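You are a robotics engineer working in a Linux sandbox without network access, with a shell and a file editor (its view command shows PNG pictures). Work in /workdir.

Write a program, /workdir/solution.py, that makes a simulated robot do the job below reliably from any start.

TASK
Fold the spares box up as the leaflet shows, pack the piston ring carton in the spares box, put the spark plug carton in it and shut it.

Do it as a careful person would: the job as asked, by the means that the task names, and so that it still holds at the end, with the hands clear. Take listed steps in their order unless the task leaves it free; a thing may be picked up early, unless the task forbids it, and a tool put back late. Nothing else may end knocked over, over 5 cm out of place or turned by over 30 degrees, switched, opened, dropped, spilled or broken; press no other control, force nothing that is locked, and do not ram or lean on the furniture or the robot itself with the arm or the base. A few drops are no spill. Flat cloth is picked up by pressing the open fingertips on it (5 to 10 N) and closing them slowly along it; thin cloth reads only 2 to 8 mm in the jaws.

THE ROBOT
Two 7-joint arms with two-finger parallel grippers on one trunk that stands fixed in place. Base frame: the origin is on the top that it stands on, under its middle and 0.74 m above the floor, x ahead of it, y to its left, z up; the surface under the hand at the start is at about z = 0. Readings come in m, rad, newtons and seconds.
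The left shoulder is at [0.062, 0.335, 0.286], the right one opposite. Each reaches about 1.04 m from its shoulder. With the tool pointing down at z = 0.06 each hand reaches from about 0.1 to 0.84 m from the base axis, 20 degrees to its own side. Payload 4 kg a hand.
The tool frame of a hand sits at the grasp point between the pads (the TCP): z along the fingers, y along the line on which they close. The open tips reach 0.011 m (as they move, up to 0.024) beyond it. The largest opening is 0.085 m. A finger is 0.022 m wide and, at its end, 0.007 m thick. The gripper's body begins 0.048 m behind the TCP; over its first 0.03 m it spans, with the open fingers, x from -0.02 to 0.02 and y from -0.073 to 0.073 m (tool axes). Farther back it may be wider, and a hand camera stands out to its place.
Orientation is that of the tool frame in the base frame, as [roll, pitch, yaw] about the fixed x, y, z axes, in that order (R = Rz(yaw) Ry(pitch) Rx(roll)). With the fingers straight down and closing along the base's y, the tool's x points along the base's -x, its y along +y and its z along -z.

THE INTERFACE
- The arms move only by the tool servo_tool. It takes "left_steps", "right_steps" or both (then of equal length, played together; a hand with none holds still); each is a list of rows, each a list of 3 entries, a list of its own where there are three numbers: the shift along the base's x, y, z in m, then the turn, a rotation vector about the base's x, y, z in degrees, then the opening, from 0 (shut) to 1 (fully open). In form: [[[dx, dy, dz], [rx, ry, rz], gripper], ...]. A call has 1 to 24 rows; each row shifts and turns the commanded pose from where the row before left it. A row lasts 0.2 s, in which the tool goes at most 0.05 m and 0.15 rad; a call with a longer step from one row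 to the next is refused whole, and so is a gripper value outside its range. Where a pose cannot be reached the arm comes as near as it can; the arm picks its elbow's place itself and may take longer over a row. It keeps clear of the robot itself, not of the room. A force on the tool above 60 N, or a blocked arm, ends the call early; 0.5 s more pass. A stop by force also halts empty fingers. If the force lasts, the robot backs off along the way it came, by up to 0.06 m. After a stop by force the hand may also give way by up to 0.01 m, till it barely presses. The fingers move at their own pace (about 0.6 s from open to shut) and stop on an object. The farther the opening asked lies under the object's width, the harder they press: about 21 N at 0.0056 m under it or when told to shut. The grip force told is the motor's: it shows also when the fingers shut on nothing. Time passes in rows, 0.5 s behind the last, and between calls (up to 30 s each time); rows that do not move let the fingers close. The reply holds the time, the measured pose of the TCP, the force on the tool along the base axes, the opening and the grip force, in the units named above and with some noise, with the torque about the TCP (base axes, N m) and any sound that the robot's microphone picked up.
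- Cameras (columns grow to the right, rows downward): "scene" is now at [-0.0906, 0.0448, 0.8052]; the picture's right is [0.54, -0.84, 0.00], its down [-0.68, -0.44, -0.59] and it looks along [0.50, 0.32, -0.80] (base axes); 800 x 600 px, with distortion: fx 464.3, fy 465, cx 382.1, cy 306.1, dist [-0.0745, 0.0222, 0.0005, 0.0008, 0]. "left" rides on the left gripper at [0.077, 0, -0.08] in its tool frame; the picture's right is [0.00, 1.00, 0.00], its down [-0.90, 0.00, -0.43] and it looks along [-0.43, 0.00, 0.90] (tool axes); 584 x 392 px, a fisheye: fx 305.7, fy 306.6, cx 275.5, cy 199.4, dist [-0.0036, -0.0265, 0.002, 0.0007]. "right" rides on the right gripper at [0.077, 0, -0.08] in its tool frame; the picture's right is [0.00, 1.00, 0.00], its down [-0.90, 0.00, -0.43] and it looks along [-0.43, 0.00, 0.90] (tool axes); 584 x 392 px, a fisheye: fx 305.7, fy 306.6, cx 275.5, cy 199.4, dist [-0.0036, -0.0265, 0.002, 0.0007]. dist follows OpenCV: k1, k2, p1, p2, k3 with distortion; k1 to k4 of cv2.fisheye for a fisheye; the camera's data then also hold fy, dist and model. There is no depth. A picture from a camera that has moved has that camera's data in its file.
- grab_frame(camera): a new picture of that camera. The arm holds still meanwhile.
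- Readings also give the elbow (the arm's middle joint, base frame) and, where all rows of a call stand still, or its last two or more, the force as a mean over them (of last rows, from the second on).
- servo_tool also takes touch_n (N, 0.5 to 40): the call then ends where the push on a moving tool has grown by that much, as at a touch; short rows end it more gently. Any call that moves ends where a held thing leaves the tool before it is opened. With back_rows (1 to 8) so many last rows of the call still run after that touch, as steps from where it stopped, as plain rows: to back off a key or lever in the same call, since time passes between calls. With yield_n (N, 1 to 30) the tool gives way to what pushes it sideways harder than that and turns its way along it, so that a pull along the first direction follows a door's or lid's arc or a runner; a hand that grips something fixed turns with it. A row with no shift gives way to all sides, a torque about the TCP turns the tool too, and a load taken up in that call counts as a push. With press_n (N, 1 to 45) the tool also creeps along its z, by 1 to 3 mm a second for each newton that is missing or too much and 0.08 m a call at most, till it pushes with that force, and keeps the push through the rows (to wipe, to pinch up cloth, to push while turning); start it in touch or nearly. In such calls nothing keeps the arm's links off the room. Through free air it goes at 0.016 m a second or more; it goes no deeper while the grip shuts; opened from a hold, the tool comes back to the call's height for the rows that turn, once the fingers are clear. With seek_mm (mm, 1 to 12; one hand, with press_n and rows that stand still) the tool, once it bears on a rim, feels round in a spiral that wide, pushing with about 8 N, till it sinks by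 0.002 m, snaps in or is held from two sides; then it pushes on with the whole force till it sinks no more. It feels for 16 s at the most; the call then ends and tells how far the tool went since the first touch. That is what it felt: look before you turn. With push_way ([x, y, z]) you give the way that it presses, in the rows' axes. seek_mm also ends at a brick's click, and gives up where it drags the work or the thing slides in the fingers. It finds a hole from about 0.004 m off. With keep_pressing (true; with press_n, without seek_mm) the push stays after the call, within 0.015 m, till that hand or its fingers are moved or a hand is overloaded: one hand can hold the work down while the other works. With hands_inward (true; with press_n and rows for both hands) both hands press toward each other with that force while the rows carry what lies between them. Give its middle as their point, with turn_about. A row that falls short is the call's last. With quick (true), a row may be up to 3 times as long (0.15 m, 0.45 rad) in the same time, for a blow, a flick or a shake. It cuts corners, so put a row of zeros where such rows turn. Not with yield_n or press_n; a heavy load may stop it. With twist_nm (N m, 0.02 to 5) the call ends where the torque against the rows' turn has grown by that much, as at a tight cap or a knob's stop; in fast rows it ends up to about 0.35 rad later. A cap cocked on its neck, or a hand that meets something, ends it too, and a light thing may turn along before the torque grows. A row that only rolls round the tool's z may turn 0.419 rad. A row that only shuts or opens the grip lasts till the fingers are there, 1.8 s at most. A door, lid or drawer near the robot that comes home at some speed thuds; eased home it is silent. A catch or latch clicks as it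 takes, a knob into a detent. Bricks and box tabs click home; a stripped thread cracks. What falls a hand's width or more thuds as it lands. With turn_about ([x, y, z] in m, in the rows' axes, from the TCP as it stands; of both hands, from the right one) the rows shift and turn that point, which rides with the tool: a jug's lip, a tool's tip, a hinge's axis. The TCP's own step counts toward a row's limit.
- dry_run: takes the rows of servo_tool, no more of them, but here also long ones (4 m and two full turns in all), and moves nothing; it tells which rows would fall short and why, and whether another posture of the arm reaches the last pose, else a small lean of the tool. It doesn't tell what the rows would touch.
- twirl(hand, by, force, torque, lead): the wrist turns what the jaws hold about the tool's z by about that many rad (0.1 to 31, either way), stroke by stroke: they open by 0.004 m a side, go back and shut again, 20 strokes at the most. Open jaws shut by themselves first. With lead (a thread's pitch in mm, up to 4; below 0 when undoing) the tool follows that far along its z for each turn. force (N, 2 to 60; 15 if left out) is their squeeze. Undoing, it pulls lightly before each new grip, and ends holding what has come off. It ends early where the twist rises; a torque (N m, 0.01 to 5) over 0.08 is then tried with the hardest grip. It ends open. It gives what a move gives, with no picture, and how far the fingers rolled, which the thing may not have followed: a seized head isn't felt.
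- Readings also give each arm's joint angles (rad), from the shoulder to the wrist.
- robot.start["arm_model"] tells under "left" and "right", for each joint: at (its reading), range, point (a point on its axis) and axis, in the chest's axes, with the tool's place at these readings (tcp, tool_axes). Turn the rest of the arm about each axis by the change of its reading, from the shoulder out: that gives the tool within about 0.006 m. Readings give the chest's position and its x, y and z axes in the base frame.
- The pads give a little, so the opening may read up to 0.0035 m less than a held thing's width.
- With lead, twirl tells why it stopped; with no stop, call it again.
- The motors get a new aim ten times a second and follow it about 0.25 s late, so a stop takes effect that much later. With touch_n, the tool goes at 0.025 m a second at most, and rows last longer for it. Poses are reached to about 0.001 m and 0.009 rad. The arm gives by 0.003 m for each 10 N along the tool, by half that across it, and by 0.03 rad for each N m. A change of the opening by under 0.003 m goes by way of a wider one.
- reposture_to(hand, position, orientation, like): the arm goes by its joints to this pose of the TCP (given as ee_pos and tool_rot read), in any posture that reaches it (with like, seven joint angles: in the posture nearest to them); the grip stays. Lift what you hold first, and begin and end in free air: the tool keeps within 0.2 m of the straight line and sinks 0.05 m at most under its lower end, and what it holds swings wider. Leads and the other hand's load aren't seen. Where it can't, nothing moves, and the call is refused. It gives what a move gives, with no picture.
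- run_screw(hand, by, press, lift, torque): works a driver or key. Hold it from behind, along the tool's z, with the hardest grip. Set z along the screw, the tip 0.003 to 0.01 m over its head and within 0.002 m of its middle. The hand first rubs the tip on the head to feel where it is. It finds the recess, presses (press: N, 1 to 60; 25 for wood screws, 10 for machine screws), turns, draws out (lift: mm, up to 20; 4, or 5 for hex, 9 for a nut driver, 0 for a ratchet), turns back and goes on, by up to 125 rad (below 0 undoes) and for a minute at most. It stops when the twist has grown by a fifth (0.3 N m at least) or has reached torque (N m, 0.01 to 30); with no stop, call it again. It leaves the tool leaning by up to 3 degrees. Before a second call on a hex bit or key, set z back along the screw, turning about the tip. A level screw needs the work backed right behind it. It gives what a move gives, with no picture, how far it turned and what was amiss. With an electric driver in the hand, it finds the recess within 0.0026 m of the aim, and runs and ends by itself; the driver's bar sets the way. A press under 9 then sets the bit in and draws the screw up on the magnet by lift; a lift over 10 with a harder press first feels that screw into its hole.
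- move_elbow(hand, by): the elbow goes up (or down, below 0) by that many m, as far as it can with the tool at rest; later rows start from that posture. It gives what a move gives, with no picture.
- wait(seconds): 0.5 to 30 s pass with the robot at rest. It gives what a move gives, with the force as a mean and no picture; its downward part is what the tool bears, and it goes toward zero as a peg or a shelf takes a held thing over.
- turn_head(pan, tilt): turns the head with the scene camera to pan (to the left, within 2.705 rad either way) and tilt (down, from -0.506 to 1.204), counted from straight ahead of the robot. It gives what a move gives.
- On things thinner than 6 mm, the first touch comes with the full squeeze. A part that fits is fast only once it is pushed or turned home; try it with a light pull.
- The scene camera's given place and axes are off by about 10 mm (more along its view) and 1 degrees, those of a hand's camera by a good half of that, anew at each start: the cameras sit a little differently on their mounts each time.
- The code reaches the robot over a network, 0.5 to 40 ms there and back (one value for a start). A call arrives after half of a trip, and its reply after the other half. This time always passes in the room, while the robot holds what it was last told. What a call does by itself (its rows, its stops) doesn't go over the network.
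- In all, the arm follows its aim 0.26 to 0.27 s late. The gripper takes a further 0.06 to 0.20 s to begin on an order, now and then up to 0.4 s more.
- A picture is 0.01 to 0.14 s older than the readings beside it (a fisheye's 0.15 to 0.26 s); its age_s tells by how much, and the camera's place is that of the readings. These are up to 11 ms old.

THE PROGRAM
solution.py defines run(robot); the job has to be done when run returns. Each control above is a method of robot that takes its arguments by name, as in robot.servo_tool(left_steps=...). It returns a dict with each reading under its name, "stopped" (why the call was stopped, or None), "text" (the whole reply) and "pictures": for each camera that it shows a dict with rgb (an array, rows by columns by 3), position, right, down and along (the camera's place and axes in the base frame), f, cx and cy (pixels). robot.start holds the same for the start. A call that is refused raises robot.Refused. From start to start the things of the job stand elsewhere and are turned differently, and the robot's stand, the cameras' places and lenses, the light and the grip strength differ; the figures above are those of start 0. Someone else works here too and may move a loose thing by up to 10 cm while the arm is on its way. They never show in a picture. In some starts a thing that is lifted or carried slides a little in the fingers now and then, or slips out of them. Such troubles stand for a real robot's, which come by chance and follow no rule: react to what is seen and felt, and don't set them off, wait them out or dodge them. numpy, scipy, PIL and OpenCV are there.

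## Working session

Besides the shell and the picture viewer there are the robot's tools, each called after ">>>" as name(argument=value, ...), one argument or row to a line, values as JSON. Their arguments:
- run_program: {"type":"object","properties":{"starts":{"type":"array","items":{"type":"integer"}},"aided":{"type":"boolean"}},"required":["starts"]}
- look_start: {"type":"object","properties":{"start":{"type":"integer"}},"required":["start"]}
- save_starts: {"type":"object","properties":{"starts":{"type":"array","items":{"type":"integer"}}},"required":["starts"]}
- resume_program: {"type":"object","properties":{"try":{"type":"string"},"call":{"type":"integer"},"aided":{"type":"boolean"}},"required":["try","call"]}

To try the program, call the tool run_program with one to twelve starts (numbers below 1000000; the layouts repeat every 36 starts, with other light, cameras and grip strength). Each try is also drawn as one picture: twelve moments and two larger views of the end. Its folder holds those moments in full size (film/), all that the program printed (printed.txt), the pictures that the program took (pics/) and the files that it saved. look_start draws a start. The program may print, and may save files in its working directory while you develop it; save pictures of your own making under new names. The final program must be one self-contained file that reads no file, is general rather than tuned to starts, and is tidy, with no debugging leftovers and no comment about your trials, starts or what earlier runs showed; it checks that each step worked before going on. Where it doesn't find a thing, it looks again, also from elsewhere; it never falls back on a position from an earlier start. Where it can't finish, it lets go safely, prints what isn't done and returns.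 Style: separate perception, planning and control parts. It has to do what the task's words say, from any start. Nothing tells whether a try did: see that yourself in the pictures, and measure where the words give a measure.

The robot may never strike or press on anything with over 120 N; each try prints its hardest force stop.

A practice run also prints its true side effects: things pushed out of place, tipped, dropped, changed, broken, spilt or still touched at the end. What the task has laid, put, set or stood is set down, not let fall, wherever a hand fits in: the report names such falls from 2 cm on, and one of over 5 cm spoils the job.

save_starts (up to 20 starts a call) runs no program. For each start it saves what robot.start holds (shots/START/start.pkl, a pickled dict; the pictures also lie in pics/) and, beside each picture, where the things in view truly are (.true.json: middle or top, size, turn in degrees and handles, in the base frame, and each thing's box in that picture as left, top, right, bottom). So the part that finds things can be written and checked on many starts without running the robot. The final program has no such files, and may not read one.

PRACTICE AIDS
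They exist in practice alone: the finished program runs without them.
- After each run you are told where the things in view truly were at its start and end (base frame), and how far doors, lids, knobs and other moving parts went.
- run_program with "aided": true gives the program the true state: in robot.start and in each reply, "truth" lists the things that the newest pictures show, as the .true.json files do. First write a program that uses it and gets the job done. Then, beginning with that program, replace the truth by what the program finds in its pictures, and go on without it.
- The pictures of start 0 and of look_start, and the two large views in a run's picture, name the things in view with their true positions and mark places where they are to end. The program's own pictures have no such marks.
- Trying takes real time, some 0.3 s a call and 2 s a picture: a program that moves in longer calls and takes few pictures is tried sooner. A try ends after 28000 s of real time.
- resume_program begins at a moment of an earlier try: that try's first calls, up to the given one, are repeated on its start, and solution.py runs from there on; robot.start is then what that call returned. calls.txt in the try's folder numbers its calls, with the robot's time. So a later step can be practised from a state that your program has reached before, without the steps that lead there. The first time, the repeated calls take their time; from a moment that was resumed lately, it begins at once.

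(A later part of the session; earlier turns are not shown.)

View /workdir/v/a.png

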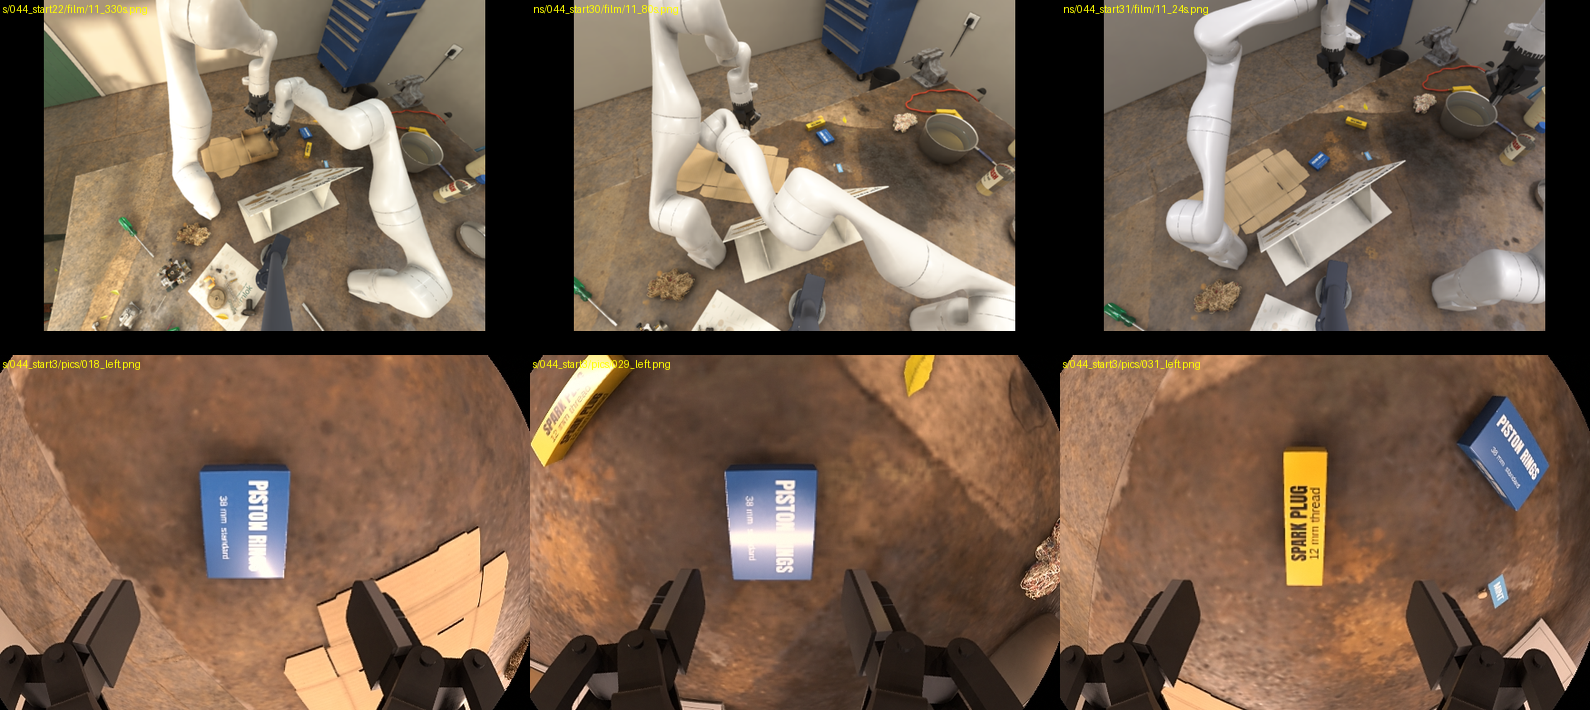

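```bash
cd /workdir && wc -l src/*.py && cat src/a_head.py src/b_model.py src/c_perc.py
```

```text
   88 src/a_head.py
   86 src/b_model.py
    5 src/c_perc.py
  169 src/d_control.py
  103 src/e_plan.py
  343 src/f_skills.py
  137 src/g_job.py
  931 total
"""Fold the spares box up from its flat blank, pack the two cartons in it and shut it.

Lengths are in metres, angles in degrees.  The box has a frame of its own: u points from the lid
to the front wall, v to the left of u, z up.  The "far" parts lie at +v, the "near" ones at -v.
"""
import re
from collections import namedtuple

import cv2
import numpy as np
from scipy.spatial.transform import Rotation

# ============================================================================= geometry

UP = np.array([0.0, 0.0, 1.0])
LEFT, RIGHT = "left", "right"


class Setback(Exception):
    """A step did not go as planned; it may be tried again after a new look."""


class Unfinished(Exception):
    """The job cannot be brought to its end."""


def vec(*values):
    return np.array(values, float)


def norm(v):
    return float(np.linalg.norm(v))


def turned(axis, angle):
    return Rotation.from_rotvec(np.radians(angle) * np.asarray(axis, float)).as_matrix()


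def rot_x(angle):
    return turned((1, 0, 0), angle)


def rot_y(angle):
    return turned((0, 1, 0), angle)


def rot_z(angle):
    return turned(UP, angle)


def heading(azimuth):
    return vec(np.cos(np.radians(azimuth)), np.sin(np.radians(azimuth)), 0)


def azimuth_of(v):
    return float(np.degrees(np.arctan2(v[1], v[0])))


def wrap(angle, period=360):
    return (angle + period / 2) % period - period / 2


def slope(way, angle):
    """The level direction `way`, raised by `angle`."""
    return way * np.cos(np.radians(angle)) + UP * np.sin(np.radians(angle))


class Frame:
    """A place and heading on the table."""

    def __init__(self, xy, yaw):
        self.origin = vec(xy[0], xy[1], 0)
        self.yaw = float(yaw)
        self.R = rot_z(yaw)

    def world(self, points):
        return self.origin + np.asarray(points, float) @ self.R.T

    def local(self, points):
        return (np.asarray(points, float) - self.origin) @ self.R

    def moved(self, du=0.0, dv=0.0, turn=0.0):
        return Frame(self.world((du, dv, 0)), self.yaw + turn)

    def near(self, other, distance, angle):
        return norm(self.origin - other.origin) < distance and abs(wrap(self.yaw - other.yaw)) < angle


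# ============================================================================= the things of the job

CARD = 0.003                                    # thickness; the creases lie half-way up
FRONT, BACK, SIDE = 0.0715, -0.0716, 0.0865     # where the walls' creases lie
WALL, WALL_TOP, INNER_WALL, LID, FLAP, WING = 0.051, 0.0069, 0.0493, 0.1332, 0.0433, 0.0435
LID_SIDE = 0.082
RIM = 0.054                                     # height of the folded walls

Panel = namedtuple("Panel", "parent crease outward outline")
Carton = namedtuple("Carton", "name size hues berth")


def draw_blank():
    """The die-cut blank: each panel with its parent, a point of its crease and its outline."""
    def panel(parent, crease, outward, outline):
        corners = np.array(outline, float) / 1000
        if cv2.contourArea(corners.astype(np.float32), oriented=True) < 0:
            corners = corners[::-1]
        return Panel(parent, vec(*crease, CARD / 2), heading(outward), corners)

    def both_sides(half):
        return half + [(u, -v) for u, v in reversed(half)]

    panels = {
        "base": panel(None, (0, 0), 0, both_sides([(-71.6, 86.5), (71.5, 86.5)])),
        "front wall": panel("base", (FRONT, 0), 0, both_sides([(71.5, 88), (122.5, 88)])),
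        "wall top": panel("front wall", (0.1225, 0), 0, both_sides([(122.5, 82), (129.4, 82)])),
        "inner wall": panel("wall top", (0.1294, 0), 0, both_sides(
            [(129.4, 82), (178.7, 82), (178.7, 63), (181.5, 63), (181.5, 30), (178.7, 30)])),
        "back wall": panel("base", (BACK, 0), 180, both_sides([(-71.6, 88), (-122.5, 88)])),
        "lid": panel("back wall", (-0.1225, 0), 180, both_sides([(-122.5, 82), (-255.7, 82)])),
        "flap": panel("lid", (-0.2557, 0), 180, both_sides([(-255.7, 77.5), (-299, 66)])),
    }
    for side, s in (("far", 1), ("near", -1)):
        panels[f"{side} side"] = panel(
            "base", (0, s * SIDE), s * 90,
            [(-68.3, s * 86.5), (68.3, s * 86.5), (68.3, s * 137.5), (-68.3, s * 137.5)])
        for end, f in (("front", 1), ("back", -1)):
            ear = [(68.3, 89.2), (129, 89.2), (129, 124), (109.4, 135.5), (68.3, 135.5)]
            panels[f"{side} {end} ear"] = panel(
                f"{side} side", (f * 0.0683, 0), 90 - 90 * f, [(f * u, s * v) for u, v in ear])
        wing = [(-125, 82), (-132, 94.5), (-146, 108.6), (-174, 125.5), (-231, 125.5), (-248.5, 82)]
        panels[f"{side} wing"] = panel("lid", (0, s * LID_SIDE), s * 90, [(u, s * v) for u, v in wing])
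    return panels


PANELS = draw_blank()
RING_CARTON = Carton("piston ring carton", vec(0.070, 0.050, 0.018), (200, 235), (-0.004, 0.027))
PLUG_CARTON = Carton("spark plug carton", vec(0.088, 0.024, 0.022), (40, 68), (-0.004, -0.036))
CARTONS = (RING_CARTON, PLUG_CARTON)


class Box:
    """Where the box lies and how far each of its panels is folded."""

    def __init__(self, frame, angles=None):
        self.frame = frame
        self.angles = dict.fromkeys(PANELS, 0.0) if angles is None else dict(angles)

    def changed(self, frame=None, angles=()):
        return Box(frame or self.frame, {**self.angles, **dict(angles)})

    def placements(self):
        """For each panel the turn and shift that take it from the drawing into the base frame."""
        placed = {}
        for name, panel in PANELS.items():
            if panel.parent is None:
                placed[name] = self.frame.R, self.frame.origin
                continue
            R, t = placed[panel.parent]
            fold = turned(np.cross(panel.outward, UP), self.angles[name])
            placed[name] = R @ fold, t + R @ (panel.crease - fold @ panel.crease)
        return placed

    def corners(self):
        return np.vstack([np.insert(PANELS[name].outline, 2, CARD, axis=1) @ R.T + t
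                          for name, (R, t) in self.placements().items()])

    def height(self):
        return float(self.corners()[:, 2].max())


def footprint(place, length, width):
    return place.world([(a * length / 2, b * width / 2, 0) for a, b in ((1, 1), (-1, 1), (-1, -1), (1, -1))])


class Eyes:
    def __init__(self, robot):
        self.robot = robot
```

```bash
cd /workdir && cat src/d_control.py src/e_plan.py
```

```text
# ============================================================================= control

Pose = namedtuple("Pose", "p R opening")        # of a TCP in the base frame; the opening in metres

FULL_OPENING = 0.085
FINGER_WIDTH, FINGER_END = 0.022, 0.007
TOOL_DOWN = np.diag([-1.0, 1.0, -1.0])
SHOULDERS = {LEFT: vec(0.062, 0.335, 0.286), RIGHT: vec(0.062, -0.335, 0.286)}
WRIST_TO_TCP = 0.31


def tip_reach(opening):
    """How far the fingertips stand out beyond the TCP."""
    return float(np.interp(opening / FULL_OPENING, (0.25, 0.5, 0.75, 0.9, 1),
                           (0.0239, 0.022, 0.018, 0.0142, 0.0108)))


def attitude(camera, toward=0, lean=0):
    """Fingers down, the camera's side at azimuth `camera`, the hand leaning toward an azimuth."""
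    return rot_z(toward) @ rot_y(lean) @ rot_z(camera + 180 - toward) @ TOOL_DOWN


def tip_pose(frame, point, R, opening=0.0):
    """The middle between the fingertips at `point`; point and attitude are given in `frame`."""
    R = frame.R @ R
    return Pose(frame.world(point) - R[:, 2] * tip_reach(opening), R, opening)


def tip_corners(R, across=(-FINGER_END, FINGER_END)):
    return np.array([R @ (x, y, 0) for x in (-FINGER_WIDTH / 2, FINGER_WIDTH / 2) for y in across])


def leading(corners, way):
    """The corner, or the middle of the edge, that comes first along `way`."""
    ahead = corners @ way
    weights = np.exp((ahead - ahead.max()) / 0.0015)
    point = weights @ corners / weights.sum()
    return point + way * (ahead.max() - point @ way)


def touch_pose(frame, point, R, way):
    """Shut fingers that meet `point` with whatever corner comes first along `way`."""
    return tip_pose(frame, np.asarray(point) - leading(tip_corners(R), way), R)


def wrist_distance(hand, pose):
    return norm(pose.p - WRIST_TO_TCP * pose.R[:, 2] - SHOULDERS[hand])


def blend(start, end, share):
    turn = Rotation.from_matrix(end.R @ start.R.T).as_rotvec()
    return Pose(start.p + (end.p - start.p) * share,
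                Rotation.from_rotvec(turn * share).as_matrix() @ start.R,
                start.opening + (end.opening - start.opening) * share)


class Arms:
    """Moves the hands along paths of poses and keeps what they last felt and heard."""

    def __init__(self, robot):
        self.robot = robot
        self.reading = robot.start
        self.clicks = 0
        self.aim = {hand: self.measured(hand) for hand in SHOULDERS}

    def measured(self, hand):
        return Pose(np.array(self.reading[f"{hand}_ee_pos"], float),
                    Rotation.from_euler("xyz", self.reading[f"{hand}_tool_rot"]).as_matrix(),
                    min(FULL_OPENING, max(0.0, self.reading[f"{hand}_width"])))

    def tip(self, hand):
        pose = self.measured(hand)
        return pose.p + pose.R[:, 2] * tip_reach(pose.opening)

    def force(self, hand):
        return np.array(self.reading.get(f"{hand}_mean force", self.reading[f"{hand}_force"]), float)

    def wait(self, seconds):
        self._take(self.robot.wait(seconds=seconds))

    def _take(self, reading):
        self.reading = reading
        for heard in re.findall(r"heard:(.*)", reading["text"]):
            self.clicks += heard.count("click")

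    def _rows(self, hand, path, step):
        rows, last = [], self.aim[hand]
        for pose in path:
            turn = Rotation.from_matrix(pose.R @ last.R.T).magnitude()
            count = max(1, int(np.ceil(max(norm(pose.p - last.p) / step, turn / 0.13) - 1e-6)))
            rows += [blend(last, pose, (k + 1) / count) for k in range(count)]
            last = pose
        return rows

    def move(self, hand, path, step=0.04, rest=0, touch=None):
        """Follow `path` at `step` a row, then keep still for `rest` rows.

        With `touch` (N) the move ends at a contact, and tells whether there was one.
        """
        rows = self._rows(hand, path, step) + [path[-1]] * rest
        while rows:
            part, steps, last = rows[:24], [], self.aim[hand]
            for pose in part:
                turn = Rotation.from_matrix(pose.R @ last.R.T).as_rotvec(degrees=True)
                steps.append([(pose.p - last.p).tolist(), turn.tolist(),
                              float(np.clip(pose.opening / FULL_OPENING, 0, 1))])
                last = pose
            options = {"touch_n": touch} if touch else {}
            self._take(self.robot.servo_tool(**{f"{hand}_steps": steps}, **options))
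            text, here = self.reading["text"], self.measured(hand)
            if not self.reading["stopped"] and "short by" not in text:
                self.aim[hand], rows = last, rows[24:]
                continue
            row = re.search(r"stopped in row (\d+)", text)
            done = min(int(row.group(1)), len(part)) if row else len(part)
            self.aim[hand] = here._replace(opening=part[done - 1].opening)
            if "left the tool" in text:
                rows = rows[done:]
            elif touch and "now lies on the row" in text:
                return True
            else:
                raise Setback(f"the {hand} hand was stopped or fell short")
        return False

    def shift(self, hand, by, **options):
        return self.move(hand, [self.aim[hand]._replace(p=self.aim[hand].p + by)], **options)

    def set_opening(self, hand, opening, rest=3):
        self.move(hand, [self.aim[hand]._replace(opening=opening)], rest=rest)

    def _swing(self, hand, start, end):
        """Poses from `start` to `end` that never turn the camera's side through the shoulder."""
        def split(pose, near):
            axis = np.cross(-UP, pose.R[:, 2])
            lean = axis / (norm(axis) + 1e-12) * np.arctan2(norm(axis), -pose.R[2, 2])
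            camera = azimuth_of((Rotation.from_rotvec(-lean).as_matrix() @ pose.R)[:, 0])
            free = azimuth_of(pose.p - WRIST_TO_TCP * pose.R[:, 2] - SHOULDERS[hand]) + near
            return lean, free + wrap(camera - free)

        twist = np.degrees(self.reading[f"{hand}_joint angles"][6])
        lean0, camera0 = split(start, -twist if hand == LEFT else twist)
        lean1, camera1 = split(end, 0)
        return [blend(start, end, k)._replace(
            R=Rotation.from_rotvec(lean0 + (lean1 - lean0) * k).as_matrix()
            @ attitude(camera0 + (camera1 - camera0) * k)) for k in (0.25, 0.5, 0.75, 1)]

    def fly(self, hand, pose, height):
        """Through free air: up till the tips are at `height`, across, and down to `pose`."""
        def raised(q):
            return q._replace(p=vec(*q.p[:2], max(q.p[2], height + tip_reach(q.opening))))

        start = raised(self.aim[hand])
        self.move(hand, [start] + self._swing(hand, start, raised(pose)) + [pose], rest=1)
        # Each stop in free air tells something of the arm's steady offset from its aim.
        self.aim[hand] = pose._replace(p=pose.p + 0.4 * (self.measured(hand).p - pose.p))

    def press(self, hand, newtons):
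        """From just above the flat card, bear straight down on it."""
        lowest = self.tip(hand)[2] + tip_corners(self.aim[hand].R)[:, 2].min()
        self.shift(hand, UP * (CARD - newtons / 4500 - lowest), step=0.005, rest=2)
        for _ in range(5):
            missing = UP * newtons - self.force(hand)
            if abs(missing[2]) < 3.5 and norm(missing[:2]) < 3.5:
                return
            self.shift(hand, -missing / (3000, 3000, 2200), step=0.005, rest=2)
        if self.force(hand)[2] < 0.6 * newtons:
            raise Setback("the box could not be held down")


# ============================================================================= planning

# The box is folded where both arms reach every edge of it with an upright hand; for the lid it is
# drawn further along, away from the left shoulder.
TRAY_PLACE = Frame(rot_z(-45) @ (0.12, 0.525, 0), -45)
LID_PLACE = TRAY_PLACE.moved(0.09)
EASY_REACH = 0.70                               # from shoulder to wrist
FRONT_LINE = -0.018                             # v at which the right hand works on the front wall
FINGER_ROOM = 0.008                             # between a carton and each open pad

Fold = namedtuple("Fold", "panel crease outward length overfold seconds sink")

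# Card keeps a little over half of a fold, and more when the fold is held: hence the overfolds.
FAR_SIDE = Fold("far side", (0, SIDE), 90, WALL, 147, 8, 0.004)
NEAR_SIDE = Fold("near side", (0, -SIDE), -90, WALL, 147, 8, 0.004)
FAR_WING = Fold("far wing", (-0.2, LID_SIDE), 90, WING, 155, 8, 0)
NEAR_WING = Fold("near wing", (-0.2, -LID_SIDE), -90, WING, 157, 8, 0)
# The flap is creased less, so that it springs against the front wall and keeps the lid shut.
LID_FLAP = Fold("flap", (-0.2557, 0), 180, FLAP, 108, 1, 0)


def viewpoint(hand, target, distance, camera):
    """A pose whose tool points at `target`, leaning toward its shoulder as far as reach asks."""
    toward = azimuth_of(SHOULDERS[hand] - target)
    for lean in range(0, 41, 2):
        R = attitude(camera, toward, lean)
        pose = Pose(target - R[:, 2] * distance, R, 0.0)
        if wrist_distance(hand, pose) < EASY_REACH - 0.02:
            break
    return pose


def holding_attitude(frame, spot):
    """For the right hand: lean away from the far edge, and further if `spot` is a long reach."""
    options = [attitude(90, toward, lean) for lean in range(21, 38, 2) for toward in (-80, -95, -65, -50)
               if lean * np.sin(np.radians(-toward)) > 20]
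    reaches = [wrist_distance(RIGHT, tip_pose(frame, (*spot, 0), R)) for R in options]
    return options[int(np.argmin(np.maximum(reaches, EASY_REACH)))]


def front_point(wall, bend, along=INNER_WALL):
    """A point of the inner wall, with the front wall raised by `wall` and the inner wall bent on."""
    way = heading(0)
    return (vec(FRONT, FRONT_LINE, CARD / 2) + WALL * slope(way, wall)
            + WALL_TOP * slope(way, wall + bend / 2) + along * slope(way, wall + bend))


def lid_point(wall, lid, along, outside=CARD / 2):
    """A point of the lid's middle line, with the back wall and the lid folded by these angles."""
    way = heading(180)
    return (vec(BACK, 0, CARD / 2) + WALL * slope(way, wall) + along * slope(way, wall + lid)
            + outside * slope(way, wall + lid - 90))


def gap_between(a, b):
    """The room between two convex outlines on the table; below zero where they overlap."""
    a, b = np.asarray(a)[:, :2], np.asarray(b)[:, :2]
    edges = np.vstack([np.roll(a, 1, axis=0) - a, np.roll(b, 1, axis=0) - b])
    normals = edges[:, ::-1] * (1, -1) / np.linalg.norm(edges, axis=1, keepdims=True)
    on_a, on_b = a @ normals.T, b @ normals.T
    return float(np.maximum(on_a.min(0) - on_b.max(0), on_b.min(0) - on_a.max(0)).max())


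def working_room(box):
    """The part of the table that the blank and the fingers round it will sweep over."""
    fingers = [(0.222, FRONT_LINE - 0.015, 0), (0.222, FRONT_LINE + 0.015, 0), (0.13, 0.16, 0), (0.13, -0.16, 0)]
    points = np.vstack([box.corners(), Box(TRAY_PLACE).corners(), TRAY_PLACE.world(fingers)])
    return cv2.convexHull(points[:, :2].astype(np.float32))[:, 0].astype(float)


def grip_outline(carton, place):
    return footprint(place, 0.03, carton.size[1] + 2 * (FINGER_ROOM + 0.014))


def carton_grip(carton, place, floor, opening):
    """The left hand upright over a carton that lies on `floor`, closing across its width."""
    outward = azimuth_of(place.origin - SHOULDERS[LEFT])
    R = attitude(outward + wrap(place.yaw - outward, 180))
    tips = floor + carton.size[2] - 0.013
    return Pose(place.origin + UP * (tips + tip_reach(carton.size[1])), R, opening)


def parking_places(carton, room, others):
    """Places beside the working room where the left hand can leave a carton and fetch it again."""
    for u in np.arange(0.22, 0.43, 0.01):
        for v in np.arange(-0.12, 0.081, 0.01):
            for turn in (0, 45, 90, 135):
                place = TRAY_PLACE.moved(u, v, turn)
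                body, grip = footprint(place, *carton.size[:2]), grip_outline(carton, place)
                if (gap_between(body, room) > 0.015
                        and wrist_distance(LEFT, carton_grip(carton, place, 0, 0)) < EASY_REACH + 0.015
                        and all(min(gap_between(body, other_body), gap_between(grip, other_body),
                                    gap_between(body, other_grip)) > 0.012
                                for other_body, other_grip in others)):
                    yield place


def lies_inside(carton, place, box):
    """In the box, and clear of where the wings and the flap come down."""
    u, v, _ = box.frame.local(footprint(place, *carton.size[:2])).T
    return u.min() > BACK and u.max() < 0.054 and np.abs(v).max() < 0.077
```

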